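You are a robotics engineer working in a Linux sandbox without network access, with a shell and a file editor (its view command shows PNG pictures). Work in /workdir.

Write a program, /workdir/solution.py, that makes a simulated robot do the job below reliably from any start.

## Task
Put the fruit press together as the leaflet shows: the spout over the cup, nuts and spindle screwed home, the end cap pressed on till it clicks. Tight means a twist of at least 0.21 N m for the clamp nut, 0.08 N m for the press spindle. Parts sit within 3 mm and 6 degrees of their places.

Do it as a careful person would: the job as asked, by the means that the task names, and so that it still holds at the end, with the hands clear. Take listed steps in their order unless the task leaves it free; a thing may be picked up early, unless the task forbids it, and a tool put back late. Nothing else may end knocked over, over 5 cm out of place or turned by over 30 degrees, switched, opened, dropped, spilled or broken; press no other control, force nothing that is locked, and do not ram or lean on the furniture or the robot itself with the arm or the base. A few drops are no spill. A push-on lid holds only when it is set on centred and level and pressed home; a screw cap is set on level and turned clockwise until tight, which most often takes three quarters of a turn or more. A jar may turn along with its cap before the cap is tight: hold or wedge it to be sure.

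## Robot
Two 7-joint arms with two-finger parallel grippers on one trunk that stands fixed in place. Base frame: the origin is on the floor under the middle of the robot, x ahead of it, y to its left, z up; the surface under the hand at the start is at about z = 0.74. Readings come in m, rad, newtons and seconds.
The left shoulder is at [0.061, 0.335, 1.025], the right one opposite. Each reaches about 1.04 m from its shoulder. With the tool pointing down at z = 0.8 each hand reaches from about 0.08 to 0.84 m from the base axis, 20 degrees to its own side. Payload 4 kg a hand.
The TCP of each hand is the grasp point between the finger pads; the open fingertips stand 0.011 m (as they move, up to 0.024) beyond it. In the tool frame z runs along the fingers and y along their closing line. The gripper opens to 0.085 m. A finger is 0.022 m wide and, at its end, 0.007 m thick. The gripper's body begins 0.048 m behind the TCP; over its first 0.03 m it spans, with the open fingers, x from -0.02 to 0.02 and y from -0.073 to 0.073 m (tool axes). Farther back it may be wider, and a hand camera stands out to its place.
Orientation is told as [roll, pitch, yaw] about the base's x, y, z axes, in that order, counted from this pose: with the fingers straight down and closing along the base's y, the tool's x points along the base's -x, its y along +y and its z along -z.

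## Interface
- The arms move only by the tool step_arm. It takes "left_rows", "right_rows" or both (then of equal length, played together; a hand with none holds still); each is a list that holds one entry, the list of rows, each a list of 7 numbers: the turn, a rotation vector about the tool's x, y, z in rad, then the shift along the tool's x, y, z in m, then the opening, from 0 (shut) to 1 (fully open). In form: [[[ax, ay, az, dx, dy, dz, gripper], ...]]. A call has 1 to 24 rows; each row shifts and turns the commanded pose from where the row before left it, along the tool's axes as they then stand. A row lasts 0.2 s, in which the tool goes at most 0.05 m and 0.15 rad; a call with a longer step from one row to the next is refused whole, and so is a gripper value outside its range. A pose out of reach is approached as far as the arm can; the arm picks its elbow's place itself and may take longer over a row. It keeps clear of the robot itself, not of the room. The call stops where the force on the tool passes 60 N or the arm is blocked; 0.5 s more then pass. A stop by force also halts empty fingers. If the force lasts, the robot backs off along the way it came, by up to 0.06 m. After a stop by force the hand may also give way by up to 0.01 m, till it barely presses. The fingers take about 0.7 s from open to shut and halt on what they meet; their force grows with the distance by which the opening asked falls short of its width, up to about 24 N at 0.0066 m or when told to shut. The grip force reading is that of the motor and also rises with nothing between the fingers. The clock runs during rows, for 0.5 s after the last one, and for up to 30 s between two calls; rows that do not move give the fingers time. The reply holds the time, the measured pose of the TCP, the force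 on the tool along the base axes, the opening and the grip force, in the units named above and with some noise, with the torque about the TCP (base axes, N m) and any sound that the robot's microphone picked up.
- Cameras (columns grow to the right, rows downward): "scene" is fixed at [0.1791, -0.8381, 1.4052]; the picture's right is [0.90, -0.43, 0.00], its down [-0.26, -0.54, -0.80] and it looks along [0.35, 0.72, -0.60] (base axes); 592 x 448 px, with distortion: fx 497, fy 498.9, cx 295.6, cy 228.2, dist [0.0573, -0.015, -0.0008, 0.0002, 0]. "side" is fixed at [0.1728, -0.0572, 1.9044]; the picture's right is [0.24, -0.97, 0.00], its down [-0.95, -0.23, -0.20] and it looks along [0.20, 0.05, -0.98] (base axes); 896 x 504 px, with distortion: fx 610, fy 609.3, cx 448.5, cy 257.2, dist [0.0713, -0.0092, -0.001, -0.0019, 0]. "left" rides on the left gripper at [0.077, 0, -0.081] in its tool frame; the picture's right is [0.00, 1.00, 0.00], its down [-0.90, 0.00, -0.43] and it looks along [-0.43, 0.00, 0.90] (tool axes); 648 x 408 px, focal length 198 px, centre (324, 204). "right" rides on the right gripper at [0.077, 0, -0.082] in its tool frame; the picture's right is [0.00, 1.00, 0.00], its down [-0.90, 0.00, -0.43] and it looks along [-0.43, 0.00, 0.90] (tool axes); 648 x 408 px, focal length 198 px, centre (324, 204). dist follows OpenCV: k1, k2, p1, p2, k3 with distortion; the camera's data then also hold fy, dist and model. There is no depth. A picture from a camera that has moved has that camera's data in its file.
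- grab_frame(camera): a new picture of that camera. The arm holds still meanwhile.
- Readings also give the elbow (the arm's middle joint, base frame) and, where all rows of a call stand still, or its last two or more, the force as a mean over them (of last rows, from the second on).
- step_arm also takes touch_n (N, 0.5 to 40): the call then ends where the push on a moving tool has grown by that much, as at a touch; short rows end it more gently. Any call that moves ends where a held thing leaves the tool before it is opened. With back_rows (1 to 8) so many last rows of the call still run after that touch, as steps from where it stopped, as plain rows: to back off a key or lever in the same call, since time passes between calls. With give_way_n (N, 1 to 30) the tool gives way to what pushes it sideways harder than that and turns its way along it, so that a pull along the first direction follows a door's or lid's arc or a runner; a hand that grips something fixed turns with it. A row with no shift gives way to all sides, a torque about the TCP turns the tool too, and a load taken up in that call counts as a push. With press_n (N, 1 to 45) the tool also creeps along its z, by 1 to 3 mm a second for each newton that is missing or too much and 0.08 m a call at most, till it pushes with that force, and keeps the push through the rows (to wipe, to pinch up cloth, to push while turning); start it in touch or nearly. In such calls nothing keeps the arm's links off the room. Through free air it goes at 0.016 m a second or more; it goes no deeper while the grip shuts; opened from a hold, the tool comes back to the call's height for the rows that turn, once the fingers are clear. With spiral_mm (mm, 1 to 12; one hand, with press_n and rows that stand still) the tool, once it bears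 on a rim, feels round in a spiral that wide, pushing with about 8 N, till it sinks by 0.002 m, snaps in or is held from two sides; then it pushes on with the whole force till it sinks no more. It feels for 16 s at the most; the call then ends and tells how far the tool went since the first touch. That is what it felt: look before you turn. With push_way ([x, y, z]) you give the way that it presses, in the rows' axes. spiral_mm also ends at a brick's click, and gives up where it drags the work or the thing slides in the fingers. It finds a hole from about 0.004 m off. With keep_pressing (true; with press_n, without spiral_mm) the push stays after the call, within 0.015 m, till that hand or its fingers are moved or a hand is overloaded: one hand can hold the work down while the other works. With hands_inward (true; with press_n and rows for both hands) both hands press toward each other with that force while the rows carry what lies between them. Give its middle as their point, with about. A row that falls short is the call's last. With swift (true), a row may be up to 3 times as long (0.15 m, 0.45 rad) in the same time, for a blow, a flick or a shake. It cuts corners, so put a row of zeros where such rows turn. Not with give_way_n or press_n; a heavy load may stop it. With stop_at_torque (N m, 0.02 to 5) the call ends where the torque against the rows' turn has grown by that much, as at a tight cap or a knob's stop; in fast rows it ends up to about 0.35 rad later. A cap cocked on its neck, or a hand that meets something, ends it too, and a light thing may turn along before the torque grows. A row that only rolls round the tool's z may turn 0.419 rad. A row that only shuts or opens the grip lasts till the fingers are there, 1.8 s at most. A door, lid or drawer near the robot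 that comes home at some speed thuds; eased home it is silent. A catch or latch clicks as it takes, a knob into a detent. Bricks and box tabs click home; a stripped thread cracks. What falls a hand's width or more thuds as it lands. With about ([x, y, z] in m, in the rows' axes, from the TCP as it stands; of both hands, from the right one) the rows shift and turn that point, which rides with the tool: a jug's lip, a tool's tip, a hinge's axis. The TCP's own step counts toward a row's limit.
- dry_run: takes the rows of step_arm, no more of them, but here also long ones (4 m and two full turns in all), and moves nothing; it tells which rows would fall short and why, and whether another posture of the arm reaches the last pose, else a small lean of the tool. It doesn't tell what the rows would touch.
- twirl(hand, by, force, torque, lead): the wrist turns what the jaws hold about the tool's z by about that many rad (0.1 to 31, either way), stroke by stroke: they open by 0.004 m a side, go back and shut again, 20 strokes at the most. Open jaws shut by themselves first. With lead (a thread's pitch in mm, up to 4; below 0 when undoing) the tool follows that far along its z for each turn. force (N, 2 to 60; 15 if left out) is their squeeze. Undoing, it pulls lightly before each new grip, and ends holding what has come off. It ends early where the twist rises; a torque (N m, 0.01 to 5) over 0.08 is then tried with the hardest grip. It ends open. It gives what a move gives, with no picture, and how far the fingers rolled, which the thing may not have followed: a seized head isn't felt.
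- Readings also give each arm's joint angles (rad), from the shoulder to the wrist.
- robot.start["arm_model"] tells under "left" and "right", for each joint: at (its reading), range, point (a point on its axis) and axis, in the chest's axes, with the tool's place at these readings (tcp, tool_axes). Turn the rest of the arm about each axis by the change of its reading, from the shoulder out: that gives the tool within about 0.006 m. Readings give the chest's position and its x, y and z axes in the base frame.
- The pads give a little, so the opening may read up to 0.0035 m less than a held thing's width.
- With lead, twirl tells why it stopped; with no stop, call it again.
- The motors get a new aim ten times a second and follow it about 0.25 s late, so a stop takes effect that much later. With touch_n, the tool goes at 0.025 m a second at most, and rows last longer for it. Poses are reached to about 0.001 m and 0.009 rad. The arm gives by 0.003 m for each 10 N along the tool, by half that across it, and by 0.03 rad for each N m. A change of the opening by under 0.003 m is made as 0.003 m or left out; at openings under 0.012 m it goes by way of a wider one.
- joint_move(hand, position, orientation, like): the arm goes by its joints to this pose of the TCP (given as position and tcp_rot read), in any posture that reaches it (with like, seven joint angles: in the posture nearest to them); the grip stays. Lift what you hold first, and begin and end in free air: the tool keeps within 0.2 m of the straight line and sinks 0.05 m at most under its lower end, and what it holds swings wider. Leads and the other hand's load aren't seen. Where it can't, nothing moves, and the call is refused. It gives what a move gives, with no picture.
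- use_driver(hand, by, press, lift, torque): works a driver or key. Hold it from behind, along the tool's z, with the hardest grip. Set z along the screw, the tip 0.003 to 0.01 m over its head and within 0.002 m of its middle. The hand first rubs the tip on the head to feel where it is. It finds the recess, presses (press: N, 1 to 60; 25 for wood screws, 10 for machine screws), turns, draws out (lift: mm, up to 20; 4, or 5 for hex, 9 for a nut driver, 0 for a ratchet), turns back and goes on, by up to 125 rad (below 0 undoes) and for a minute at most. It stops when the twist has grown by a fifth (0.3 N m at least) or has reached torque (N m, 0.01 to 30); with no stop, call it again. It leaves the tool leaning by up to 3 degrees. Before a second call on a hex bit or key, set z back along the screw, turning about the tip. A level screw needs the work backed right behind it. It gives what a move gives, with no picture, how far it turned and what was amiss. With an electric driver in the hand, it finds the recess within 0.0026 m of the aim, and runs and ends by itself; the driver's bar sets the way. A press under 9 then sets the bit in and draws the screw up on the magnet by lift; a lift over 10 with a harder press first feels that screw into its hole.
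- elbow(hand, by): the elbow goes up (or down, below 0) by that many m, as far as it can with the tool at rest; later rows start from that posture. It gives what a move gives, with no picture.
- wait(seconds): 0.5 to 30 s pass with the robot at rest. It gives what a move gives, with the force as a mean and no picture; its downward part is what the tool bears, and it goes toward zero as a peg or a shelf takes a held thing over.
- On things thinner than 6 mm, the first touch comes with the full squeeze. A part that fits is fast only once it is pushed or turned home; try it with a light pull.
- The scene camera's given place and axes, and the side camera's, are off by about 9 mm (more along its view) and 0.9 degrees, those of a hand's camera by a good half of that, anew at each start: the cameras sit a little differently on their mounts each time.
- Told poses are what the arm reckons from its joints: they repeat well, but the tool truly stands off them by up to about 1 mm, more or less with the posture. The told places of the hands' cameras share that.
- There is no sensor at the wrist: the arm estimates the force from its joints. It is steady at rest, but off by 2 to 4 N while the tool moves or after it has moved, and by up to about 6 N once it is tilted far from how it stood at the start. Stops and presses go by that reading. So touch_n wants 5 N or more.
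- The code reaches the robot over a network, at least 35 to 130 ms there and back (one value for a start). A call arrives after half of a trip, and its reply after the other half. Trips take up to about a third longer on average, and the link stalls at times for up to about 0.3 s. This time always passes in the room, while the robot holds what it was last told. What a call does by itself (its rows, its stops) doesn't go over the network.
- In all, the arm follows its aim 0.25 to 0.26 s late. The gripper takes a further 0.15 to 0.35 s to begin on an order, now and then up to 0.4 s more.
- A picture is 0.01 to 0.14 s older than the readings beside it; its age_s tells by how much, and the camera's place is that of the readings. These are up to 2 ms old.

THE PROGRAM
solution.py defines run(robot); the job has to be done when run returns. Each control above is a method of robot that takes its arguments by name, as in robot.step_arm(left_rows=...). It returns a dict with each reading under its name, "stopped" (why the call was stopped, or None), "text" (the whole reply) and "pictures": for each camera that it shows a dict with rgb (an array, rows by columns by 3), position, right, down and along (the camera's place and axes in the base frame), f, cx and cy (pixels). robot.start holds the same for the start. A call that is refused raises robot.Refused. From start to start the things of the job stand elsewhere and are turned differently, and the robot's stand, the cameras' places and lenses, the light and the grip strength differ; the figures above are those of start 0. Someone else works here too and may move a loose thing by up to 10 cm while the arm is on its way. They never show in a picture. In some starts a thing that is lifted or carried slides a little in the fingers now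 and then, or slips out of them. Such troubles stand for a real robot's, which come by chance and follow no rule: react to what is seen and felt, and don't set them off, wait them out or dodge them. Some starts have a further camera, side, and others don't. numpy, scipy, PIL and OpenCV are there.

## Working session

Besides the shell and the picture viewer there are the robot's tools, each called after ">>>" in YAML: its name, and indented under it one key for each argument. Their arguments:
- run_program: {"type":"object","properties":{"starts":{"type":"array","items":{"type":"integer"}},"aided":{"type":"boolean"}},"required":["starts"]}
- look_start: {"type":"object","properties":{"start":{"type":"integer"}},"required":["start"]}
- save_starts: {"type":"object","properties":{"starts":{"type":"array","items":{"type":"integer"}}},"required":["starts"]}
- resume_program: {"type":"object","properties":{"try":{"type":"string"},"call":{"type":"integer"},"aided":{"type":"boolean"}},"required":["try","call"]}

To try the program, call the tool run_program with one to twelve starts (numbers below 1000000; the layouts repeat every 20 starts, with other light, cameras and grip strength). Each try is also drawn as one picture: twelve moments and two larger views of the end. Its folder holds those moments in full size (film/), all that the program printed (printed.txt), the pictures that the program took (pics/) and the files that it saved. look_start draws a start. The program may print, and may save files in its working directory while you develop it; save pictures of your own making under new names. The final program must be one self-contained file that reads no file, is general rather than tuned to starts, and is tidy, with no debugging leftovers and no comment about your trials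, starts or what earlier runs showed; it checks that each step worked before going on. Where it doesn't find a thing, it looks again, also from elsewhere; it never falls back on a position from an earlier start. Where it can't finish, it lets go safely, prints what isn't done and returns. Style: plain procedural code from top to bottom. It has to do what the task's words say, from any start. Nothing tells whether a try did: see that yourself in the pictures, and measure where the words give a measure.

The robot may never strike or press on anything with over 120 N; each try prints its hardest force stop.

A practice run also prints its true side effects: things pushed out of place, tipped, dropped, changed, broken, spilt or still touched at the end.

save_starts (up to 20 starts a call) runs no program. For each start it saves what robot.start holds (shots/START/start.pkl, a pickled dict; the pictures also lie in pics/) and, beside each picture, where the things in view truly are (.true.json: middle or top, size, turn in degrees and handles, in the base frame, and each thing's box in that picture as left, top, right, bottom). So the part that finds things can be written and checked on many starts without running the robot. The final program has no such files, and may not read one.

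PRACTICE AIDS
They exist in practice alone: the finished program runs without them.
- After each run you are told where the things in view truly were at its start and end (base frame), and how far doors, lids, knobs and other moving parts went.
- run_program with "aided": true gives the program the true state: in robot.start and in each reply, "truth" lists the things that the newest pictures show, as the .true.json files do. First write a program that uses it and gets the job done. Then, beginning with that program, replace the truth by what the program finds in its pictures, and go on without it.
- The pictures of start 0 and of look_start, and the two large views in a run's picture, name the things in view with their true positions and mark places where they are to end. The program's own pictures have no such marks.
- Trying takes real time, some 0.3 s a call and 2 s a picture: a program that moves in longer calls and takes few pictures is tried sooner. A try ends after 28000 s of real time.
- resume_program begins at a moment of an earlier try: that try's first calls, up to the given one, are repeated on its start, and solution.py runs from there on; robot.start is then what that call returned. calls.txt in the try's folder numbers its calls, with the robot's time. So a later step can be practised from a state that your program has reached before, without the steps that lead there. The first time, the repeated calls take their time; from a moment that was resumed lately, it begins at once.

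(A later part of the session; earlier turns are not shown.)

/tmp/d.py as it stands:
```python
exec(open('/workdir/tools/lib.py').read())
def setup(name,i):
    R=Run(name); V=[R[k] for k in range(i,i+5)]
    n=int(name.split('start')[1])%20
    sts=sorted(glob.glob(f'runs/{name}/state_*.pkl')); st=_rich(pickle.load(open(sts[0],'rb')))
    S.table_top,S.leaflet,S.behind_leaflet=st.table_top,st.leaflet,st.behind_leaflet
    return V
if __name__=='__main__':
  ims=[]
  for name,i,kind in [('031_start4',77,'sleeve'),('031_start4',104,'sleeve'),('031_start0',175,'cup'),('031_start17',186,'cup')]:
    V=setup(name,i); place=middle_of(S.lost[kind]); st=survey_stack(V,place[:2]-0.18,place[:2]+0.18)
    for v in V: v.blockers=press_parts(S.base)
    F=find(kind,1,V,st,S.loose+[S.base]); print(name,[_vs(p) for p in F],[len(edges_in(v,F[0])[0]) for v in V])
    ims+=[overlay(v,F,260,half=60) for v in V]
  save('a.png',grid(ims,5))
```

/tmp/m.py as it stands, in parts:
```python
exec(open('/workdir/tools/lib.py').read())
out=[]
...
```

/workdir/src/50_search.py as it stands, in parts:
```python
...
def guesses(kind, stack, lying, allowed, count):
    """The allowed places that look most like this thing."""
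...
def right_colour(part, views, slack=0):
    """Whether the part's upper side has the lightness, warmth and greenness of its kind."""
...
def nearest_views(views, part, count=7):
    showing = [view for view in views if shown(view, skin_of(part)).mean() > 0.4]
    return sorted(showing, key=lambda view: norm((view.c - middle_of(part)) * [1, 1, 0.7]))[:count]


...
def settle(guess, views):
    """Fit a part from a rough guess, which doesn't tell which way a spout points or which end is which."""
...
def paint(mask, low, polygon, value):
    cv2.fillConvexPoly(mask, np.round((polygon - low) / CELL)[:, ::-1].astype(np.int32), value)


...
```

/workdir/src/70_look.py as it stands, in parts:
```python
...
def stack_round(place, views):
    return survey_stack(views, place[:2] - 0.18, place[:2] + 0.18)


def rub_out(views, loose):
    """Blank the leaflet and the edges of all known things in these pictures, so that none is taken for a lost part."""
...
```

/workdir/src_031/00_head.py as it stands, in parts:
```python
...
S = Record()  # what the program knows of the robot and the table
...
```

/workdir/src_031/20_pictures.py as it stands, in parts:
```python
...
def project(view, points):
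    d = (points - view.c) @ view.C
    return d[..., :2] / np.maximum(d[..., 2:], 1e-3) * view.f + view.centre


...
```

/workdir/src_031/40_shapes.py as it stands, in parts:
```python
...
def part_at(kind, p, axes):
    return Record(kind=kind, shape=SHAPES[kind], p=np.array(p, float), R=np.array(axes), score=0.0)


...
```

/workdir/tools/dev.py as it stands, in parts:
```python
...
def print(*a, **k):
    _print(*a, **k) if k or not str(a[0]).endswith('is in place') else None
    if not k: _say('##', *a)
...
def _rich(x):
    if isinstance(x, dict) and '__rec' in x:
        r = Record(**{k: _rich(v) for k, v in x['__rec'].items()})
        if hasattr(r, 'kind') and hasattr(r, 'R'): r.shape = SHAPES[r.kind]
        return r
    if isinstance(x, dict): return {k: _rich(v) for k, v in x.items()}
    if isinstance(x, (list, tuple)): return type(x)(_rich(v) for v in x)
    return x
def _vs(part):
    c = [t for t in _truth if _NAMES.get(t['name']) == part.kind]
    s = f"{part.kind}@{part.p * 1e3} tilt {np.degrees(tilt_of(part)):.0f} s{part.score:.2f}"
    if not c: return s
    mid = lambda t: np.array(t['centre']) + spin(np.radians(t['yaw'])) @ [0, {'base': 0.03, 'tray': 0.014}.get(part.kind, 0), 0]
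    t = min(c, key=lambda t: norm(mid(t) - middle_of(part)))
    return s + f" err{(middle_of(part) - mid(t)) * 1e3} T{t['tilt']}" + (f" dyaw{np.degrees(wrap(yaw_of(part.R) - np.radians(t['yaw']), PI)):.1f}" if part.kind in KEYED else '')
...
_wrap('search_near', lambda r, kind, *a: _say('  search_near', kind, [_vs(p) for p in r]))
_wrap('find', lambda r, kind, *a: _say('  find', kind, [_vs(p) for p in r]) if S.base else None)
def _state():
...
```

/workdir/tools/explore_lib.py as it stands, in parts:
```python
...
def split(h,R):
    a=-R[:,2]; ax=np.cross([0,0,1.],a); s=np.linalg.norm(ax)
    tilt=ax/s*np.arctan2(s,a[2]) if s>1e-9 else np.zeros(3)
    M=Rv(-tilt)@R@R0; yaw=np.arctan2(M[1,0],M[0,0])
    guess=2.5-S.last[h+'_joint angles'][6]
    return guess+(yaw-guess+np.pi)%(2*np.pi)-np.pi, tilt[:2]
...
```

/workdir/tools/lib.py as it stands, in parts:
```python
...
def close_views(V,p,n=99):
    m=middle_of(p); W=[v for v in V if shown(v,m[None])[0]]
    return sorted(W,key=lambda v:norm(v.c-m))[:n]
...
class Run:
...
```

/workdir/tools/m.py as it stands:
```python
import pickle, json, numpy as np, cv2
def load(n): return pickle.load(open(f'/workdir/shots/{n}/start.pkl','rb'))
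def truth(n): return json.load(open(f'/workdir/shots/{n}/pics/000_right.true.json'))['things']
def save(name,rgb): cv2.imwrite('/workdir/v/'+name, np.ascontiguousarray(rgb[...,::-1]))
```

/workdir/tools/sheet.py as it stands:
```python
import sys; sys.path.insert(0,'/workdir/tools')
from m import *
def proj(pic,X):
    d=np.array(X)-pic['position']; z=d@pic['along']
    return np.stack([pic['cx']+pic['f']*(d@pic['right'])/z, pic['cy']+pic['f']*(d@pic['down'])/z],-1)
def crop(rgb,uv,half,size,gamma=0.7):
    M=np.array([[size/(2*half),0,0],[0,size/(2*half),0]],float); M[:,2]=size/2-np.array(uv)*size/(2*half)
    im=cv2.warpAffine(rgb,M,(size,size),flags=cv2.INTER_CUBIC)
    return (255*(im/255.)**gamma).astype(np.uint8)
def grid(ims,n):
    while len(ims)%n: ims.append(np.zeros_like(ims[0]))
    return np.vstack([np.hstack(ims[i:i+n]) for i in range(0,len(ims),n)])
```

>>> run_program:
  starts: [1,2,3,5,7,8]
  aided: true

```text
start 1: the program ran to its end; ended at 1272 s after 824 calls; force stops 0; side effects: none; picture: runs/032_start1/film.png
truly, at the start (base frame, m): press base middle [0.483, -0.027, 0.837], turned -2.0 degrees; juice cup middle [0.485, -0.442, 0.768], turned -14.0 degrees; juice tray middle [0.596, 0.308, 0.764], turned 73.0 degrees; press basket middle [0.557, 0.153, 0.777], turned -160.0 degrees; strainer disc middle [0.326, 0.136, 0.76], turned 92.0 degrees; plunger middle [0.351, 0.291, 0.785], turned 52.0 degrees; yoke bar middle [0.579, -0.393, 0.758], turned 88.0 degrees; hand wheel middle [0.46, -0.558, 0.746], turned -143.0 degrees; spacer sleeve middle [0.478, -0.242, 0.78], turned 178.0 degrees; thick washer middle [0.316, -0.433, 0.749], turned 29.0 degrees; spacer sleeve middle [0.501, -0.302, 0.78], turned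 -156.0 degrees; thick washer middle [0.454, -0.301, 0.754], turned 110.0 degrees; press spindle middle [0.501, -0.352, 0.787], turned 92.0 degrees; end cap middle [0.402, -0.33, 0.759], turned -163.0 degrees; clamp nut middle [0.576, -0.214, 0.759], turned -68.0 degrees; clamp nut middle [0.28, -0.359, 0.749], turned -97.0 degrees
truly, at the end (base frame, m): press base middle [0.483, -0.027, 0.837], turned -2.0 degrees; juice cup middle [0.481, -0.09, 0.773], turned 45.0 degrees; juice tray middle [0.484, -0.011, 0.802], turned -2.0 degrees; press basket middle [0.484, 0.003, 0.827], turned -177.0 degrees; strainer disc middle [0.485, 0.004, 0.81], turned 74.0 degrees; plunger middle [0.484, 0.003, 0.839], turned 3.0 degrees; yoke bar middle [0.484, 0.004, 0.903], turned 178.0 degrees; hand wheel middle [0.46, -0.558, 0.746], turned -143.0 degrees; spacer sleeve middle [0.566, 0.0, 0.865], turned -174.0 degrees; thick washer middle [0.566, 0.001, 0.915], turned 69.0 degrees; spacer sleeve middle [0.403, 0.006, 0.865], turned -142.0 degrees; thick washer middle [0.402, 0.007, 0.915], turned 155.0 degrees; press spindle middle [0.357, -0.581, 0.754], turned -177.0 degrees; end cap middle [0.396, -0.285, 0.759], turned -159.0 degrees; clamp nut middle [0.402, 0.006, 0.936], turned -76.0 degrees; clamp nut middle [0.566, 0.001, 0.936], turned -54.0 degrees
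the left hand has met something (stopped in row 6 (left hand): the held thing left the tool; the commanded pose is now the measured one)
the plunger has slipped out of the fingers
LAB drop sleeve at [ -44.4 -113.9  102.3]
LAB drop yoke at [  96.7 -349.5   95.2]
LAB drop nut at [  46.9 -152.5  100.6]
the spindle has slipped out of the fingers
if action():
       ~~~~~~^^
  File "solution.py", line 2052, in g
    r = f(*a, **k)
  File "solution.py", line 1873, in attempt
    search(step.kind, open_seats(step))
    ~~~~~~^^^^^^^^^^^^^^^^^^^^^^^^^^^^^
  File "solution.py", line 1510, in search
    S.lost[kind] = (find(kind, 1, views, stack, S.loose + on_press, slack=0.3) or [S.lost[kind]])[0]
                    ~~~~^^^^^^^^^^^^^^^^^^^^^^^^^^^^^^^^^^^^^^^^^^^^^^^^^^^^^^
  File "solution.py", line 2053, in g
    if after: after(r, *a, **k)
              ~~~~~^^^^^^^^^^^^
TypeError: <lambda>() got an unexpected keyword argument 'slack'

start 2: the program ran to its end; ended at 1670 s after 995 calls; force stops 0; side effects: none; picture: runs/032_start2/film.png
truly, at the start (base frame, m): press base middle [0.443, 0.144, 0.837], turned -89.0 degrees; juice cup middle [0.438, -0.242, 0.768], turned 90.0 degrees; juice tray middle [0.473, 0.58, 0.764], turned -130.0 degrees; press basket middle [0.498, 0.413, 0.777], turned 113.0 degrees; strainer disc middle [0.334, 0.417, 0.76], turned 86.0 degrees; plunger middle [0.309, 0.525, 0.785], turned 7.0 degrees; yoke bar middle [0.51, -0.14, 0.758], turned -90.0 degrees; hand wheel middle [0.385, -0.366, 0.746], turned 174.0 degrees; spacer sleeve middle [0.272, 0.226, 0.77], turned -11.0 degrees; thick washer middle [0.301, 0.285, 0.744], turned 169.0 degrees; spacer sleeve middle [0.438, -0.095, 0.78], turned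 90.0 degrees; thick washer middle [0.378, -0.086, 0.754], turned 81.0 degrees; press spindle middle [0.454, -0.135, 0.764], turned -49.0 degrees; end cap middle [0.399, -0.189, 0.759], turned 35.0 degrees; clamp nut middle [0.283, -0.167, 0.759], turned 170.0 degrees; clamp nut middle [0.235, -0.229, 0.749], turned 14.0 degrees
truly, at the end (base frame, m): press base middle [0.443, 0.144, 0.837], turned -89.0 degrees; juice cup middle [0.38, 0.142, 0.773], turned 77.0 degrees; juice tray middle [0.459, 0.144, 0.802], turned -88.0 degrees; press basket middle [0.473, 0.144, 0.827], turned 83.0 degrees; strainer disc middle [0.474, 0.145, 0.81], turned 45.0 degrees; plunger middle [0.472, 0.144, 0.839], turned -2.0 degrees; yoke bar middle [0.473, 0.144, 0.903], turned -88.0 degrees; hand wheel middle [0.473, 0.144, 0.933], turned -139.0 degrees; spacer sleeve middle [0.471, 0.227, 0.865], turned 7.0 degrees; thick washer middle [0.475, 0.063, 0.915], turned -118.0 degrees; spacer sleeve middle [0.475, 0.062, 0.865], turned 114.0 degrees; thick washer middle [0.471, 0.226, 0.915], turned -179.0 degrees; press spindle middle [0.473, 0.144, 0.912], turned -84.0 degrees; end cap middle [0.473, 0.144, 0.949], turned 135.0 degrees; clamp nut middle [0.475, 0.063, 0.936], turned -161.0 degrees; clamp nut middle [0.471, 0.226, 0.936], turned -31.0 degrees
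the plunger is not where it was
the left hand has met something (stopped in row 9 (left hand): the held thing left the tool; the commanded pose is now the measured one)
the plunger has slipped out of the fingers
LAB drop washer at [ 83.2 -54.7 182.2]
LAB drop washer at [ -95.4 -131.8   77.8]
the fingers did not shut on the spindle as they should
the fingers did not shut on the spindle as they should
LAB drop cap at [144.5 -36.2 189.1]

start 3: the program ran to its end; ended at 1870 s after 1063 calls; force stops 0; side effects: none; picture: runs/032_start3/film.png
truly, at the start (base frame, m): press base middle [0.545, 0.045, 0.837], turned -96.0 degrees; juice cup middle [0.539, -0.336, 0.768], turned 90.0 degrees; juice tray middle [0.647, 0.427, 0.762], turned 172.0 degrees; press basket middle [0.6, 0.275, 0.777], turned 102.0 degrees; strainer disc middle [0.423, 0.302, 0.76], turned 69.0 degrees; plunger middle [0.408, 0.45, 0.785], turned 49.0 degrees; yoke bar middle [0.607, -0.273, 0.758], turned 97.0 degrees; hand wheel middle [0.357, -0.341, 0.756], turned -93.0 degrees; spacer sleeve middle [0.408, -0.094, 0.78], turned 51.0 degrees; thick washer middle [0.335, -0.237, 0.744], turned 5.0 degrees; spacer sleeve middle [0.539, -0.189, 0.78], turned 90.0 degrees; thick washer middle [0.471, -0.189, 0.754], turned 90.0 degrees; press spindle middle [0.512, -0.229, 0.764], turned -121.0 degrees; end cap middle [0.459, -0.256, 0.759], turned 90.0 degrees; clamp nut middle [0.411, -0.422, 0.749], turned -62.0 degrees; clamp nut middle [0.394, 0.062, 0.749], turned 173.0 degrees
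truly, at the end (base frame, m): press base middle [0.545, 0.045, 0.837], turned -96.0 degrees; juice cup middle [0.483, 0.052, 0.773], turned 173.0 degrees; juice tray middle [0.561, 0.043, 0.802], turned -96.0 degrees; press basket middle [0.575, 0.042, 0.827], turned 81.0 degrees; strainer disc middle [0.574, 0.042, 0.81], turned 33.0 degrees; plunger middle [0.575, 0.043, 0.839], turned -31.0 degrees; yoke bar middle [0.575, 0.042, 0.903], turned -96.0 degrees; hand wheel middle [0.356, -0.341, 0.756], turned -93.0 degrees; spacer sleeve middle [0.583, 0.123, 0.865], turned 76.0 degrees; thick washer middle [0.566, -0.04, 0.915], turned -30.0 degrees; spacer sleeve middle [0.566, -0.04, 0.865], turned -148.0 degrees; thick washer middle [0.583, 0.124, 0.915], turned 113.0 degrees; press spindle middle [0.485, -0.002, 0.769], turned 31.0 degrees; end cap middle [0.459, -0.256, 0.759], turned 90.0 degrees; clamp nut middle [0.566, -0.04, 0.936], turned -54.0 degrees; clamp nut middle [0.583, 0.124, 0.936], turned -162.0 degrees
LAB drop tray at [-350.6   23.4  102.3]
LAB drop plunger at [-285.5 -152.1   81.7]
LAB drop sleeve at [166.3  -5.8 106.2]
LAB drop nut at [353.3 -76.4  72.4]
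LAB drop spindle at [185.4 -85.5 131.3]
no way to take the spindle was found
no way to take the spindle was found
the spindle is not where it was
if action():
       ~~~~~~^^
  File "solution.py", line 2052, in g
    r = f(*a, **k)
  File "solution.py", line 1873, in attempt
    search(step.kind, open_seats(step))
    ~~~~~~^^^^^^^^^^^^^^^^^^^^^^^^^^^^^
  File "solution.py", line 1510, in search
    S.lost[kind] = (find(kind, 1, views, stack, S.loose + on_press, slack=0.3) or [S.lost[kind]])[0]
                    ~~~~^^^^^^^^^^^^^^^^^^^^^^^^^^^^^^^^^^^^^^^^^^^^^^^^^^^^^^
  File "solution.py", line 2053, in g
    if after: after(r, *a, **k)
              ~~~~~^^^^^^^^^^^^
TypeError: <lambda>() got an unexpected keyword argument 'slack'

start 5: the program ran to its end; ended at 1970 s after 1182 calls; force stops 0; side effects: none; picture: runs/032_start5/film.png
truly, at the start (base frame, m): press base middle [0.569, 0.102, 0.837], turned -89.0 degrees; juice cup middle [0.588, -0.292, 0.768], turned 90.0 degrees; juice tray middle [0.699, 0.491, 0.76], turned 65.0 degrees; press basket middle [0.656, 0.289, 0.777], turned -54.0 degrees; strainer disc middle [0.434, 0.29, 0.76], turned 24.0 degrees; plunger middle [0.447, 0.438, 0.785], turned -93.0 degrees; yoke bar middle [0.66, -0.19, 0.758], turned -90.0 degrees; hand wheel middle [0.468, -0.336, 0.754], turned 73.0 degrees; spacer sleeve middle [0.435, -0.011, 0.77], turned -99.0 degrees; thick washer middle [0.404, -0.293, 0.751], turned 152.0 degrees; spacer sleeve middle [0.584, -0.131, 0.78], turned 126.0 degrees; thick washer middle [0.489, -0.157, 0.754], turned 153.0 degrees; press spindle middle [0.525, -0.248, 0.764], turned -4.0 degrees; end cap middle [0.508, -0.212, 0.759], turned 90.0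 degrees; clamp nut middle [0.389, 0.137, 0.749], turned -82.0 degrees; clamp nut middle [0.387, -0.142, 0.749], turned -40.0 degrees
truly, at the end (base frame, m): press base middle [0.569, 0.102, 0.837], turned -89.0 degrees; juice cup middle [0.506, 0.101, 0.773], turned 91.0 degrees; juice tray middle [0.585, 0.102, 0.802], turned -88.0 degrees; press basket middle [0.599, 0.102, 0.827], turned -83.0 degrees; strainer disc middle [0.599, 0.102, 0.81], turned 52.0 degrees; plunger middle [0.599, 0.102, 0.839], turned -137.0 degrees; yoke bar middle [0.599, 0.103, 0.903], turned -89.0 degrees; hand wheel middle [0.599, 0.103, 0.933], turned -88.0 degrees; spacer sleeve middle [0.6, 0.021, 0.865], turned 68.0 degrees; thick washer middle [0.597, 0.185, 0.915], turned -70.0 degrees; spacer sleeve middle [0.597, 0.185, 0.865], turned 129.0 degrees; thick washer middle [0.6, 0.021, 0.915], turned 175.0 degrees; press spindle middle [0.599, 0.103, 0.912], turned -152.0 degrees; end cap middle [0.599, 0.103, 0.948], turned 88.0 degrees; clamp nut middle [0.6, 0.02, 0.936], turned -104.0 degrees; clamp nut middle [0.597, 0.184, 0.936], turned -27.0 degrees
LAB drop strainer at [-121.8 -103.3   98.4]
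LAB drop sleeve at [157.4  -9.6 126.3]
LAB drop sleeve at [ 109.9 -166.2   77.7]
the sleeve is not between the fingers
the left hand has met something (stopped in row 7 (left hand): the held thing left the tool; the commanded pose is now the measured one)
the sleeve has slipped out of the fingers
LAB drop washer at [ 216.7 -100.1   73.5]
LAB drop nut at [ -42.6 -191.2   61.6]
LAB drop wheel at [134.9 -71.4 161. ]
the wheel is not where it was
LAB drop cap at [234.7 -73.   24.6]

start 7: the program ran to its end; ended at 546 s after 295 calls; force stops 0; side effects: none; picture: runs/032_start7/film.png
truly, at the start (base frame, m): press base middle [0.492, 0.017, 0.837], turned -96.0 degrees; juice cup middle [0.488, -0.392, 0.768], turned 90.0 degrees; juice tray middle [0.506, 0.458, 0.759], turned -150.0 degrees; press basket middle [0.556, 0.233, 0.777], turned -105.0 degrees; strainer disc middle [0.33, 0.258, 0.76], turned 66.0 degrees; plunger middle [0.36, 0.394, 0.785], turned -170.0 degrees; yoke bar middle [0.56, -0.29, 0.758], turned -90.0 degrees; hand wheel middle [0.306, -0.276, 0.756], turned 83.0 degrees; spacer sleeve middle [0.346, -0.055, 0.77], turned 110.0 degrees; thick washer middle [0.346, 0.046, 0.744], turned -32.0 degrees; spacer sleeve middle [0.488, -0.245, 0.78], turned 90.0 degrees; thick washer middle [0.399, -0.249, 0.754], turned 165.0 degrees; press spindle middle [0.461, -0.302, 0.764], turned 15.0 degrees; end cap middle [0.393, -0.292, 0.759], turned 122.0 degrees; clamp nut middle [0.292, 0.025, 0.749], turned 110.0 degrees; clamp nut middle [0.382, -0.457, 0.749], turned 172.0 degrees
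truly, at the end (base frame, m): press base middle [0.492, 0.017, 0.837], turned -96.0 degrees; juice cup middle [0.43, 0.024, 0.773], turned 174.0 degrees; juice tray middle [0.508, 0.016, 0.802], turned -99.0 degrees; press basket middle [0.532, 0.102, 0.816], turned -125.0 degrees; strainer disc middle [0.33, 0.258, 0.76], turned 66.0 degrees; plunger middle [0.36, 0.394, 0.785], turned -170.0 degrees; yoke bar middle [0.56, -0.29, 0.758], turned -90.0 degrees; hand wheel middle [0.306, -0.276, 0.756], turned 83.0 degrees; spacer sleeve middle [0.346, -0.055, 0.77], turned 110.0 degrees; thick washer middle [0.346, 0.046, 0.744], turned -32.0 degrees; spacer sleeve middle [0.488, -0.245, 0.78], turned 90.0 degrees; thick washer middle [0.399, -0.249, 0.754], turned 165.0 degrees; press spindle middle [0.461, -0.303, 0.764], turned -54.0 degrees; end cap middle [0.393, -0.292, 0.759], turned 122.0 degrees; clamp nut middle [0.292, 0.025, 0.749], turned 110.0 degrees; clamp nut middle [0.382, -0.457, 0.749], turned 172.0 degrees
LAB drop basket at [-88.7   5.4 206.7]
no basket is to be seen
if action():
       ~~~~~~^^
  File "solution.py", line 2052, in g
    r = f(*a, **k)
  File "solution.py", line 1873, in attempt
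    search(step.kind, open_seats(step))
    ~~~~~~^^^^^^^^^^^^^^^^^^^^^^^^^^^^^
  File "solution.py", line 1510, in search
    S.lost[kind] = (find(kind, 1, views, stack, S.loose + on_press, slack=0.3) or [S.lost[kind]])[0]
                    ~~~~^^^^^^^^^^^^^^^^^^^^^^^^^^^^^^^^^^^^^^^^^^^^^^^^^^^^^^
  File "solution.py", line 2053, in g
    if after: after(r, *a, **k)
              ~~~~~^^^^^^^^^^^^
TypeError: <lambda>() got an unexpected keyword argument 'slack'

start 8: the program ran to its end; ended at 1235 s after 743 calls; force stops 0; side effects: none; picture: runs/032_start8/film.png
truly, at the start (base frame, m): press base middle [0.458, 0.091, 0.837], turned -87.0 degrees; juice cup middle [0.488, -0.292, 0.768], turned 90.0 degrees; juice tray middle [0.547, 0.442, 0.764], turned -20.0 degrees; press basket middle [0.566, 0.268, 0.776], turned 102.0 degrees; strainer disc middle [0.356, 0.343, 0.76], turned -176.0 degrees; plunger middle [0.38, 0.477, 0.785], turned -88.0 degrees; yoke bar middle [0.56, -0.19, 0.758], turned -90.0 degrees; hand wheel middle [0.315, -0.259, 0.756], turned 46.0 degrees; spacer sleeve middle [0.305, -0.013, 0.77], turned -75.0 degrees; thick washer middle [0.468, -0.398, 0.744], turned -12.0 degrees; spacer sleeve middle [0.441, -0.216, 0.78], turned 0.0 degrees; thick washer middle [0.462, -0.139, 0.754], turned 162.0 degrees; press spindle middle [0.488, -0.215, 0.787], turned 90.0 degrees; end cap middle [0.506, -0.154, 0.759], turned 99.0 degrees; clamp nut middle [0.389, -0.108, 0.759], turned -166.0 degrees; clamp nut middle [0.316, 0.05, 0.749], turned -114.0 degrees
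truly, at the end (base frame, m): press base middle [0.458, 0.091, 0.837], turned -87.0 degrees; juice cup middle [0.395, 0.088, 0.773], turned 93.0 degrees; juice tray middle [0.474, 0.091, 0.802], turned -86.0 degrees; press basket middle [0.488, 0.092, 0.827], turned 108.0 degrees; strainer disc middle [0.489, 0.091, 0.81], turned 159.0 degrees; plunger middle [0.487, 0.091, 0.839], turned -145.0 degrees; yoke bar middle [0.488, 0.092, 0.903], turned -87.0 degrees; hand wheel middle [0.488, 0.092, 0.933], turned 73.0 degrees; spacer sleeve middle [0.485, 0.174, 0.865], turned -50.0 degrees; thick washer middle [0.492, 0.01, 0.915], turned 37.0 degrees; spacer sleeve middle [0.492, 0.01, 0.865], turned 10.0 degrees; thick washer middle [0.484, 0.174, 0.915], turned 130.0 degrees; press spindle middle [0.488, 0.092, 0.912], turned 126.0 degrees; end cap middle [0.488, 0.092, 0.949], turned 118.0 degrees; clamp nut middle [0.492, 0.01, 0.936], turned -127.0 degrees; clamp nut middle [0.484, 0.174, 0.936], turned -127.0 degrees
the left hand has met something (stopped in row 4 (left hand): the held thing left the tool; the commanded pose is now the measured one)
the basket has slipped out of the fingers
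LAB drop washer at [185.9 -26.1 119.6]
LAB drop nut at [183.1 -96.4  96.5]
```

```bash
cd /workdir; sed -i "s/_wrap('find', lambda r, kind, \*a:/_wrap('find', lambda r, kind, *a, **k:/" tools/dev.py; grep -n "attempt spindle" -A40 runs/032_start1/log.txt | cut -c1-210 | grep -v "^[0-9]*-  \|Trace" | head -40; echo; grep -n "LAB drop spindle" -A30 runs/032_start3/log.txt | cut -c1-210 | grep -v "^[0-9]*-  \|Trace"; echo;  grep -n "attempt spindle" -A32 runs/032_start2/log.txt | cut -c1-210 | head -36
```

```text
244:[1087|206] == attempt spindle t=1087.20 real 1589
245-[1087|206] plan spindle@[ 500.8 -350.8  751. ] tilt 0 s0.22 err[-0.2  1.2  0.5] T0 right seat c0.0 lean0/0 yaw-180/-137 st0,0,0,0 o21
246-[1096|208]   track spindle@[ 501.  -351.7  751. ] tilt 0 s0.22 err[0.  0.3 0.5] T0 last 0.49
247-[1096|208] plan spindle@[ 501.  -351.7  751. ] tilt 0 s0.22 err[0.  0.3 0.5] T0 right seat c0.0 lean0/0 yaw-180/-137 st0,0,0,0 o21
248-[1099|209]   track spindle@[ 501.  -351.9  751. ] tilt 0 s0.22 err[0.  0.1 0.5] T0 last 0.28
249-[1102|209]   feel left 0.0 xy [ 0.5 -0. ] F [0.3, 1.1, -0.7] 
250-[1103|210]   track spindle@[ 500.8 -352.   751. ] tilt 0 s0.22 err[-0.2  0.   0.5] T0 last 0.28
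251-[1105|211]   held spindle@[ 500.7 -352.2  751.4] tilt 0 s0.00 err[-0.3 -0.2  0.9] T0 off [-0.7  0.4  0.4] w28.0
252-[1112|211] ## the spindle has slipped out of the fingers
253:[1114|211] == attempt spindle t=1114.40 real 1628
254-[1142|216]   search_near spindle []
255-[1226|227]    step_arm {} [ 371.8 -459.8  979.7] F [-0.6, -1.1, 0.7] Tz -0.03 w 0.0852 ['heard: thud']
256-[1272|238]   find wheel ['wheel@[ 460.7 -557.4  740. ] tilt 0 s0.73 err[0.7 0.6 0. ] T0']
257-[1272|238]   find cap ['cap@[ 396.6 -285.3  750. ] tilt 0 s0.56 err[ 0.6 -0.3  0. ] T0']
258-[1272|238]   find spindle []
283-TypeError: <lambda>() got an unexpected keyword argument 'slack'
284-
285-[1272|238] end

250:[1115|198] ## LAB drop spindle at [185.4 -85.5 131.3]
251-[1117|198] == attempt spindle t=1117.40 real 1668
252-[1129|203]   search_near spindle []
253-[1256|225]   find wheel ['wheel@[ 358.7 -341.3  749.3] tilt 20 s0.74 err[ 0.7 -0.2 -1. ] T20']
254-[1256|225]   find cap ['cap@[ 459.  -255.7  750. ] tilt 0 s0.56 err[0.  0.3 0. ] T0']
255-[1256|225]   find spindle ['spindle@[464.4  29.1 768.9] tilt 90 s0.24 err[-1.1  0.2 -0.1] T90']
256-[1289|229]   track spindle@[465.6  29.1 768.9] tilt 90 s0.24 err[-0.3 -0.1 -0.1] T90 last 0.29
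257-[1289|229] ## no way to take the spindle was found
258-[1312|229] == attempt spindle t=1311.60 real 1872
259-[1324|234]   search_near spindle []
260-[1451|256]   find wheel ['wheel@[ 358.8 -341.3  749.6] tilt 20 s0.75 err[ 0.7 -0.2 -0.8] T20']
261-[1451|256]   find cap ['cap@[ 459.1 -255.6  750. ] tilt 0 s0.56 err[0.1 0.4 0. ] T0']
262-[1451|256]   find spindle ['spindle@[496.7  -7.1 769. ] tilt 90 s0.21 err[-6.7 26.5 -0. ] T90']
263-[1482|260]   track spindle@[496.1  -5.6 759.5] tilt 75 s0.21 err[-7.4 26.4 -0.1] T90 last 0.11
264-[1482|260] ## no way to take the spindle was found
265-[1504|260] == attempt spindle t=1503.60 real 2050
266-[1515|265]   search_near spindle []
267-[1641|287]   find wheel ['wheel@[ 358.7 -341.3  749.7] tilt 20 s0.75 err[ 0.6 -0.3 -0.7] T20']
268-[1641|287]   find cap ['cap@[ 458.9 -255.8  750. ] tilt 0 s0.57 err[-0.1  0.2  0. ] T0']
269-[1641|287]   find spindle ['spindle@[695.2 -91.4 740. ] tilt 1 s0.16 err[209.4 -89.4   7.5] T90']
270-[1687|291]   track spindle@[737.8 -96.9 744.4] tilt 75 s0.16 err[217.8 -99.1 -15.2] T90 last 0.12
271-[1702|291] plan spindle@[737.8 -96.9 744.4] tilt 75 s0.16 err[217.8 -99.1 -15.2] T90 left seat c10.3 lean30/45 yaw187/54 st0,-45,4,-7 o21
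272-[1712|292] ## the spindle is not where it was
273-[1714|292] == attempt spindle t=1714.40 real 2231
274-[1743|297]   search_near spindle []
275-[1870|319]   find wheel ['wheel@[ 358.9 -341.1  749.6] tilt 21 s0.73 err[ 0.8 -0.1 -0.8] T20']
276-[1870|319]   find cap ['cap@[ 459.  -255.5  750. ] tilt 0 s0.56 err[-0.   0.5  0. ] T0']
277-[1870|319]   find spindle []

228:[1024|186] == attempt spindle t=1024.30 real 1495
229-[1024|186] plan spindle@[ 474.3 -164.5  763.9] tilt 90 s0.21 err[-0.4 -0.7 -0.1] T90 left seat c24.9 lean45/45 yaw130/106 st0,-45,6,-7 o21
230-[1040|190]   track spindle@[ 475.4 -163.7  763.9] tilt 90 s0.21 err[ 0.2 -0.5 -0.1] T90 last 0.27
231-[1040|190] plan spindle@[ 475.4 -163.7  763.9] tilt 90 s0.21 err[ 0.2 -0.5 -0.1] T90 left RELAY [352.8 -97.8 782.6] c29.8 lean0/0 yaw132/71 st2,-90,0,4 o21
232-[1045|191]   track spindle@[ 475.4 -163.7  763.9] tilt 90 s0.21 err[ 0.2 -0.4 -0.1] T90 last 0.26
233-[1049|191]   feel left 0.0 xy [0.2 0. ] F [-1.0, 1.0, 0.9] 
234-[1050|192]   track spindle@[ 475.  -164.2  763.9] tilt 90 s0.21 err[ 0.1 -0.5 -0.1] T90 last 0.23
235-[1053|192] ## the fingers did not shut on the spindle as they should
236:[1056|192] == attempt spindle t=1055.70 real 1531
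237-[1081|197]   search_near spindle ['spindle@[ 475.6 -164.1  764. ] tilt 90 s0.28 err[-0.4 -0.6 -0. ] T90']
238-[1112|201]   track spindle@[ 475.3 -164.2  764. ] tilt 90 s0.28 err[-0.5 -0.5 -0. ] T90 last 0.27
239-[1112|201] plan spindle@[ 475.3 -164.2  764. ] tilt 90 s0.28 err[-0.5 -0.5 -0. ] T90 right RELAY [352.8 -97.8 782.6] c30.0 lean0/0 yaw-49/-109 st2,90,0,-4 o21
240-[1120|202]   track spindle@[ 475.2 -164.2  764. ] tilt 90 s0.28 err[-0.5 -0.4 -0. ] T90 last 0.33
241-[1124|202]   feel left 0.0 xy [0.5 0.1] F [2.3, 1.7, 1.7] 
242-[1124|203]   track spindle@[ 474.4 -163.6  764. ] tilt 90 s0.28 err[-1.2  0.2 -0. ] T90 last 0.28
243-[1128|203] ## the fingers did not shut on the spindle as they should
244:[1130|203] == attempt spindle t=1130.40 real 1619
245-[1142|208]   search_near spindle ['spindle@[ 475.2 -164.5  764. ] tilt 90 s0.29 err[-0.3 -0.6 -0. ] T90']
246-[1165|212]   track spindle@[ 475.2 -164.5  763.9] tilt 90 s0.29 err[-0.2 -0.5 -0.1] T90 last 0.32
247-[1179|212] plan spindle@[ 475.2 -164.5  763.9] tilt 90 s0.29 err[-0.2 -0.5 -0.1] T90 left seat c25.9 lean45/45 yaw130/106 st0,-45,6,-7 o11
248-[1188|213]   track spindle@[ 475.2 -164.5  763.9] tilt 90 s0.29 err[-0.5 -0.7 -0.1] T90 last 0.23
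249-[1193|213]   feel left 0.0 xy [-0.3 -0.6] F [-1.7, -1.9, 0.8] 
250-[1194|214]   track spindle@[ 475.1 -164.3  763.9] tilt 90 s0.29 err[-0.4 -0.4 -0.1] T90 last 0.25
251-[1196|215]   held spindle@[ 475.2 -164.6  763.5] tilt 90 s0.00 err[ 0.4  0.1 -0.5] T90 off [ 0.2 -0.1 -0.5] w27.3
252-[1204|216]   SLID
253-[1204|216]   held spindle@[471.3 151.9 923.4] tilt 5 s0.00 err[-1.1  2.8 -1.2] T6 off [-3.3 -0.5  6.2] w27.3
254-[1204|216]   press base@[472.9 144.8 740. ] tilt 0 s0.64 err[-0.1  0.2  0.5] T0 dyaw0.4
255-[1208|217]   held spindle@[472.8 145.  926.3] tilt 0 s0.00 err[-0.3  2.1 -1.2] T1 off [-3.3 -0.5  6.2] w27.3
256-[1208|217]   press base@[472.9 144.8 740. ] tilt 0 s0.64 err[-0.1  0.2  0.5] T0 dyaw0.4
257-[1215|217]   feel left 18.8 xy [-0.6  1.4] F [-0.6, 4.8, 4.6] stop
258-[1223|219]   press base@[473.  144.3 740. ] tilt 0 s0.61 err[-0.  -0.2  0.5] T0 dyaw0.4
259-[1223|219]   seat False spindle@[473.1 144.3 889.7] tilt 0 s0.00 err[-0.2  0.5 -1.8] T0 miss [ 0.1 -0.  13.7]
260:[1223|219] == attempt spindle t=1223.30 real 1757
261-[1234|223]   track spindle@[473.  144.1 891.3] tilt 0 s0.00 err[-0.   0.1 -0.2] T0 last 0.38
262-[1234|223] plan spindle@[473.  144.1 891.3] tilt 0 s0.00 err[-0.   0.1 -0.2] T0 left seat c0.0 lean0/0 yaw154/151 st0,0,0,0 o21
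263-[1236|224]   track spindle@[473.  144.1 891.1] tilt 0 s0.00 err[-0.   0.1 -0.4] T0 last 0.37
```

```bash
cd /workdir && cat src/10_arm.py; awk '{print}' runs/032_start1/calls.txt | grep -n -E "11(0[4-9]|1[0-9])\.[0-9]" | cut -c1-220 | head; ls runs/032_start1; ls runs/032_start1/film | head -20
```

```text
# ---------------------------------------------------------------- moving the arms

def command(name, **arguments):
    try:
        reply = getattr(S.robot, name)(**arguments)
    except S.robot.Refused as refusal:
        raise Trouble(f"{name} was refused: {refusal}")
    if "left_position" in reply:
        S.reading = reply
    S.clicked |= "snap" in str(reply.get("heard"))
    return reply


def measured(hand):
    axes = Rotation.from_euler("xyz", S.reading[hand + "_tcp_rot"]).as_matrix() @ TOOL_DOWN
    wound = SIDE[hand] * (2.4 - S.reading[hand + "_joint angles"][6])
    return pose_from(S.reading[hand + "_position"], axes, wound)


def jaw_width(hand):
    return S.reading[hand + "_gripper_width"]


def tip_reach(width):
    """How far the fingertips stand beyond the TCP at this opening."""
    return np.sqrt(0.05715 ** 2 - (width / 2 - 0.0049) ** 2) - 0.0325


def row(hand, a, b):
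    rotation = Rotation.from_matrix(a.R.T @ b.R).as_rotvec()
    return [float(x) for x in (*rotation, *(a.R.T @ (b.p - a.p)), S.jaw[hand] / 0.085)]


def play(hand, poses, **options):
    """Send one row for each pose. Returns the last reply."""
    for first in range(0, len(poses), 24):
        chunk = [S.aim[hand]] + poses[first:first + 24]
        rows = [row(hand, a, b) for a, b in zip(chunk, chunk[1:])]
        reply = command("step_arm", **{hand + "_rows": [rows]}, **options)
        now, goal = measured(hand), chunk[-1]
        astray = norm(now.p - goal.p) > 0.008 or norm(now.R - goal.R).max() > 0.04
        S.aim[hand] = now if reply["stopped"] or astray or "press_n" in options else goal
        if reply["stopped"] or astray:
            break
    return reply


def line(a, b, step):
    angle = abs(b.yaw - a.yaw) + norm(b.lean - a.lean)
    count = int(max(1, np.ceil(norm(b.p - a.p) / step), np.ceil(angle / 0.14)))
    return [between(a, b, (i + 1) / count) for i in range(count)]


def go(hand, *goals, step=0.045, within=0.0016):
    """Move through free air by way of these poses and come to rest at the last."""
    for most in (0.04, 0.012, 0.006):
        corners = [S.aim[hand], *goals]
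        poses = [q for a, b in zip(corners, corners[1:]) for q in line(a, b, step)]
        reply = play(hand, poses + poses[-1:])
        now, goals = measured(hand), goals[-1:]
        miss = max(norm(now.p - goals[0].p), 0.06 * norm(now.R - goals[0].R).max() - 0.0005)
        if reply["stopped"] or (miss > within and norm(reply[hand + "_ft_force"]) > 14):
            raise Trouble(f"the {hand} hand has met something ({reply['stopped'] or 'it feels a push'})")
        if miss > most:
            S.fell_short = True
            raise Trouble(f"the {hand} arm fell short of its goal")
        if miss < within:
            return
        S.aim[hand] = now


def feel_down(hand, goal, step, near=0.005):
    """Go down to this pose, but stop at a touch; one that is not near it is tried again. Returns the height left."""
    for attempt in range(3):
        before = measured(hand).p[2] - goal.p[2]
        touched = play(hand, line(S.aim[hand], goal, step), touch_n=6)["stopped"]
        left = measured(hand).p[2] - goal.p[2]
        if not touched:
            return left if left > 0.004 else 0
        if left < near or (attempt and left > before - 0.002):
            break
        go(hand, shifted(S.aim[hand], 0.001 * UP), within=0.004)
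    return left


def in_reach(hand, *goals):
    """Whether the arm can go by way of these poses from where it is."""
    corners = [S.aim[hand], *goals]
    poses = corners[:1] + [between(a, b, (i + 1) / 6) for a, b in zip(corners, corners[1:]) for i in range(6)]
    rows = [row(hand, a, b) for a, b in zip(poses, poses[1:])]
    return "every row is in reach" in S.robot.dry_run(**{hand + "_rows": [rows]})["text"].lower()


def set_jaw(hand, width):
    S.jaw[hand] = float(np.clip(width, 0, 0.085))
    return play(hand, [S.aim[hand]] * 3)
740:740 1104.7 s step_arm
741:741 1104.8 s grab_frame
742:742 1106.1 s step_arm
743:743 1107.3 s step_arm
744:744 1112.0 s step_arm
745:745 1113.3 s step_arm
746:746 1114.4 s step_arm
747:747 1119.8 s step_arm
calls.txt
film
film.png
log.txt
pics
printed.txt
solution.py
state_1087.2.pkl
state_1114.4.pkl
state_189.0.pkl
state_237.9.pkl
state_274.5.pkl
state_331.3.pkl
state_368.1.pkl
state_435.9.pkl
state_472.1.pkl
state_523.5.pkl
state_593.1.pkl
state_619.5.pkl
state_682.5.pkl
state_726.0.pkl
state_763.3.pkl
state_804.2.pkl
state_829.4.pkl
state_867.6.pkl
state_907.4.pkl
state_96.3.pkl
views.pkl
00_0s.png
01_46s.png
02_89s.png
03_158s.png
04_231s.png
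05_323s.png
06_401s.png
07_559s.png
08_772s.png
09_952s.png
10_1113s.png
11_1272s.png
```

```bash
cd /workdir && python - <<'E'
exec(open('/workdir/tools/lib.py').read())
R=Run('032_start1')
for i in range(211,240,1):
    try: v=R[i]
    except IndexError: break
    T=[(t['centre'],t['tilt']) for t in v.truth if t['name']=='press spindle']
    if i<219 or i>226: print(i,v.hand,round(v.width,4),v.p,T)
st=_rich(pickle.load(open('runs/032_start1/state_1114.4.pkl','rb'))); print(st.jaw,st.lost['spindle'].p)
R=Run('032_start3'); ims=[]
for i in (199,200,201,202,203,226,227,228,229,230,231,232):
    v=R[i]; uv=project(v,np.array([0.485,-0.002,0.769])); im=crop(v.rgb,uv,60,300); cv2.putText(im,str(i),(4,14),0,0.5,(255,255,0),1); ims.append(im)
save('a.png',grid(ims,4))
E
```

```text
211 right 0.028 [ 0.501 -0.352  0.813] [([0.501, -0.352, 0.787], 0)]
212 left 0.0852 [0.398 0.057 0.935] [([0.36, -0.627, 1.038], 16)]
213 left 0.0852 [0.477 0.104 0.91 ] [([0.36, -0.627, 1.038], 16)]
214 left 0.0852 [0.552 0.076 0.91 ] [([0.36, -0.627, 1.038], 16)]
215 left 0.0852 [ 0.585 -0.01   0.963] [([0.36, -0.627, 1.038], 16)]
216 left 0.0852 [ 0.467 -0.042  0.962] [([0.36, -0.627, 1.038], 16)]
217 left 0.0852 [0.372 0.54  0.98 ] [([0.36, -0.627, 1.038], 16)]
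218 left 0.0852 [0.381 0.341 0.98 ] [([0.36, -0.627, 1.038], 16)]
227 left 0.0852 [0.422 0.16  1.04 ] [([0.36, -0.627, 1.038], 16)]
228 right 0.0852 [ 0.372 -0.46   0.98 ] [([0.357, -0.581, 0.754], 90)]
229 right 0.0852 [ 0.382 -0.26   0.98 ] [([0.357, -0.581, 0.754], 90)]
230 right 0.0852 [ 0.382 -0.06   0.98 ] [([0.357, -0.581, 0.754], 90)]
231 right 0.0852 [ 0.422 -0.04   1.04 ] [([0.357, -0.581, 0.754], 90)]
232 right 0.0852 [ 0.541 -0.02   1.04 ] [([0.357, -0.581, 0.754], 90)]
233 right 0.0852 [ 0.583 -0.22   1.039] [([0.357, -0.581, 0.754], 90)]
234 right 0.0852 [ 0.582 -0.44   1.04 ] [([0.357, -0.581, 0.754], 90)]
235 right 0.0852 [ 0.542 -0.319  1.04 ] [([0.357, -0.581, 0.754], 90)]
236 right 0.0852 [ 0.462 -0.12   1.04 ] [([0.357, -0.581, 0.754], 90)]
237 right 0.0852 [ 0.442 -0.04   1.04 ] [([0.357, -0.581, 0.754], 90)]
238 right 0.0852 [ 0.423 -0.08   1.04 ] [([0.357, -0.581, 0.754], 90)]
{'left': 0.085, 'right': 0.0} [0.484 0.004 0.926]
```

View /workdir/v/a.png

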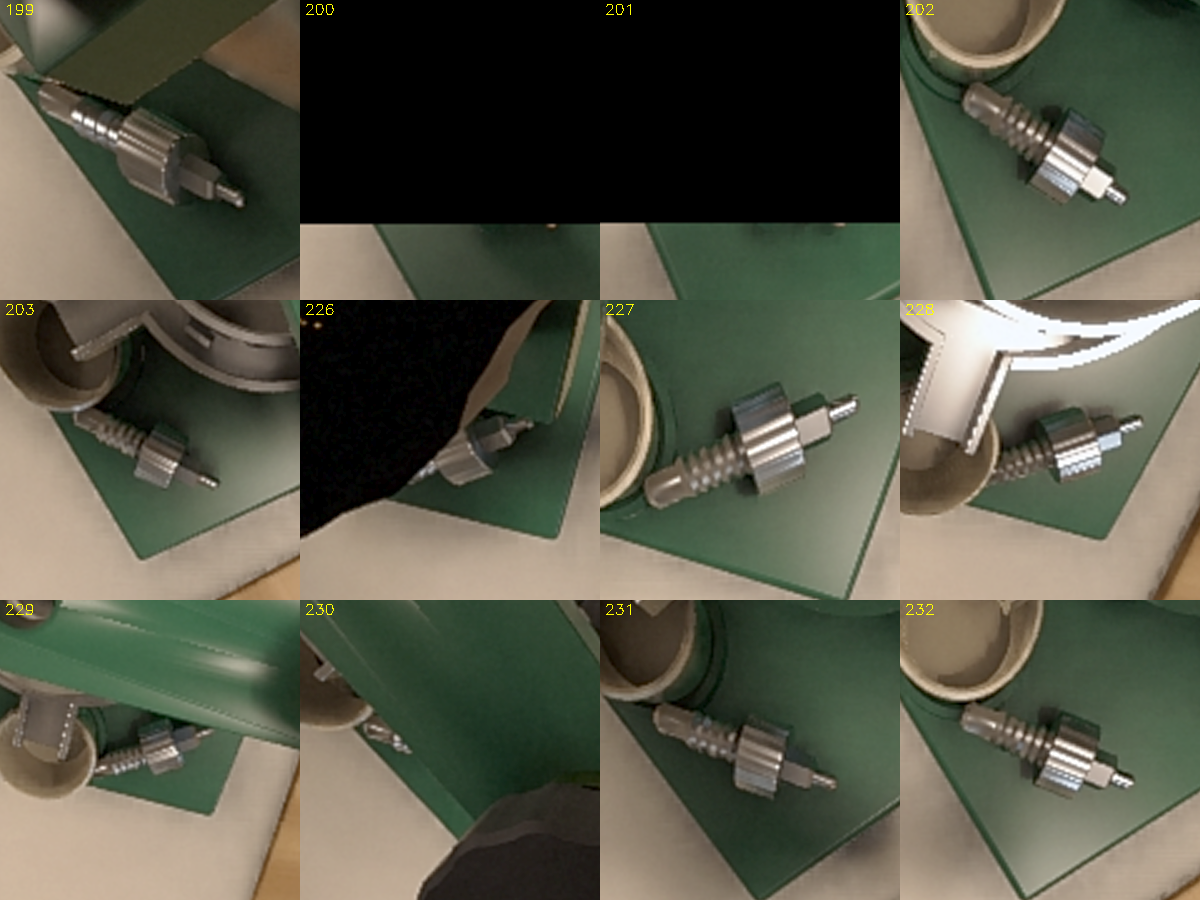

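```bash
cd /workdir && cat > /tmp/h.py <<'E'
exec(open('/tmp/d.py').read().split("if __name__")[0])
R=Run('032_start1'); V=setup('032_start1',212); V=[R[i] for i in range(217,239)]
t=np.array([0.357,-0.581,0.754]); print(S.table_top)
rub_out(V,[]); st=stack_round(t,V)
allowed=np.zeros(st.odd[0].shape,np.uint8); paint(allowed,st.low,S.table_top,1)
for g in guesses('spindle',st,True,allowed>0,6):
    near=nearest_views(V,g); p=settle(g,near); print(f'{g.score:.2f}',_vs(p),len(near),right_colour(p,near))
W=close_views(V,part_at('spindle',t,np.eye(3)))[:6]
ims=[crop(v.rgb,project(v,t),40,240) for v in W]
ims+=[cv2.resize(cv2.cvtColor((a*255).astype(np.uint8),cv2.COLOR_GRAY2RGB),(240,240)) for a in (st.greyer[5],st.odd[5],allowed)]
save('a.png',grid(ims,5))
E
python /tmp/h.py
```

```text
[[ 0.251 -0.698]
 [ 0.251  0.602]
 [ 0.84   0.602]
 [ 0.84  -0.698]]
0.41 spindle@[ 359.073 -616.604  753.967] tilt 90 s0.27 err[ 0.506  0.863 -0.033] T90 7 True
0.38 spindle@[ 324.876 -410.097  754.433] tilt 75 s0.02 err[-32.049 135.647   9.88 ] T90 7 True
0.36 spindle@[ 322.352 -416.937  750.04 ] tilt 90 s0.03 err[-24.271 129.069  -3.96 ] T90 7 True
0.34 spindle@[ 341.364 -496.382  762.824] tilt 91 s0.02 err[-19.818 120.867   7.951] T90 7 True
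0.34 spindle@[ 402.405 -463.064  749.677] tilt 90 s0.01 err[  9.733 125.67   -4.323] T90 7 True
0.32 spindle@[ 320.968 -460.013  750.783] tilt 90 s0.06 err[-40.146 157.253  -3.438] T90 7 True
```

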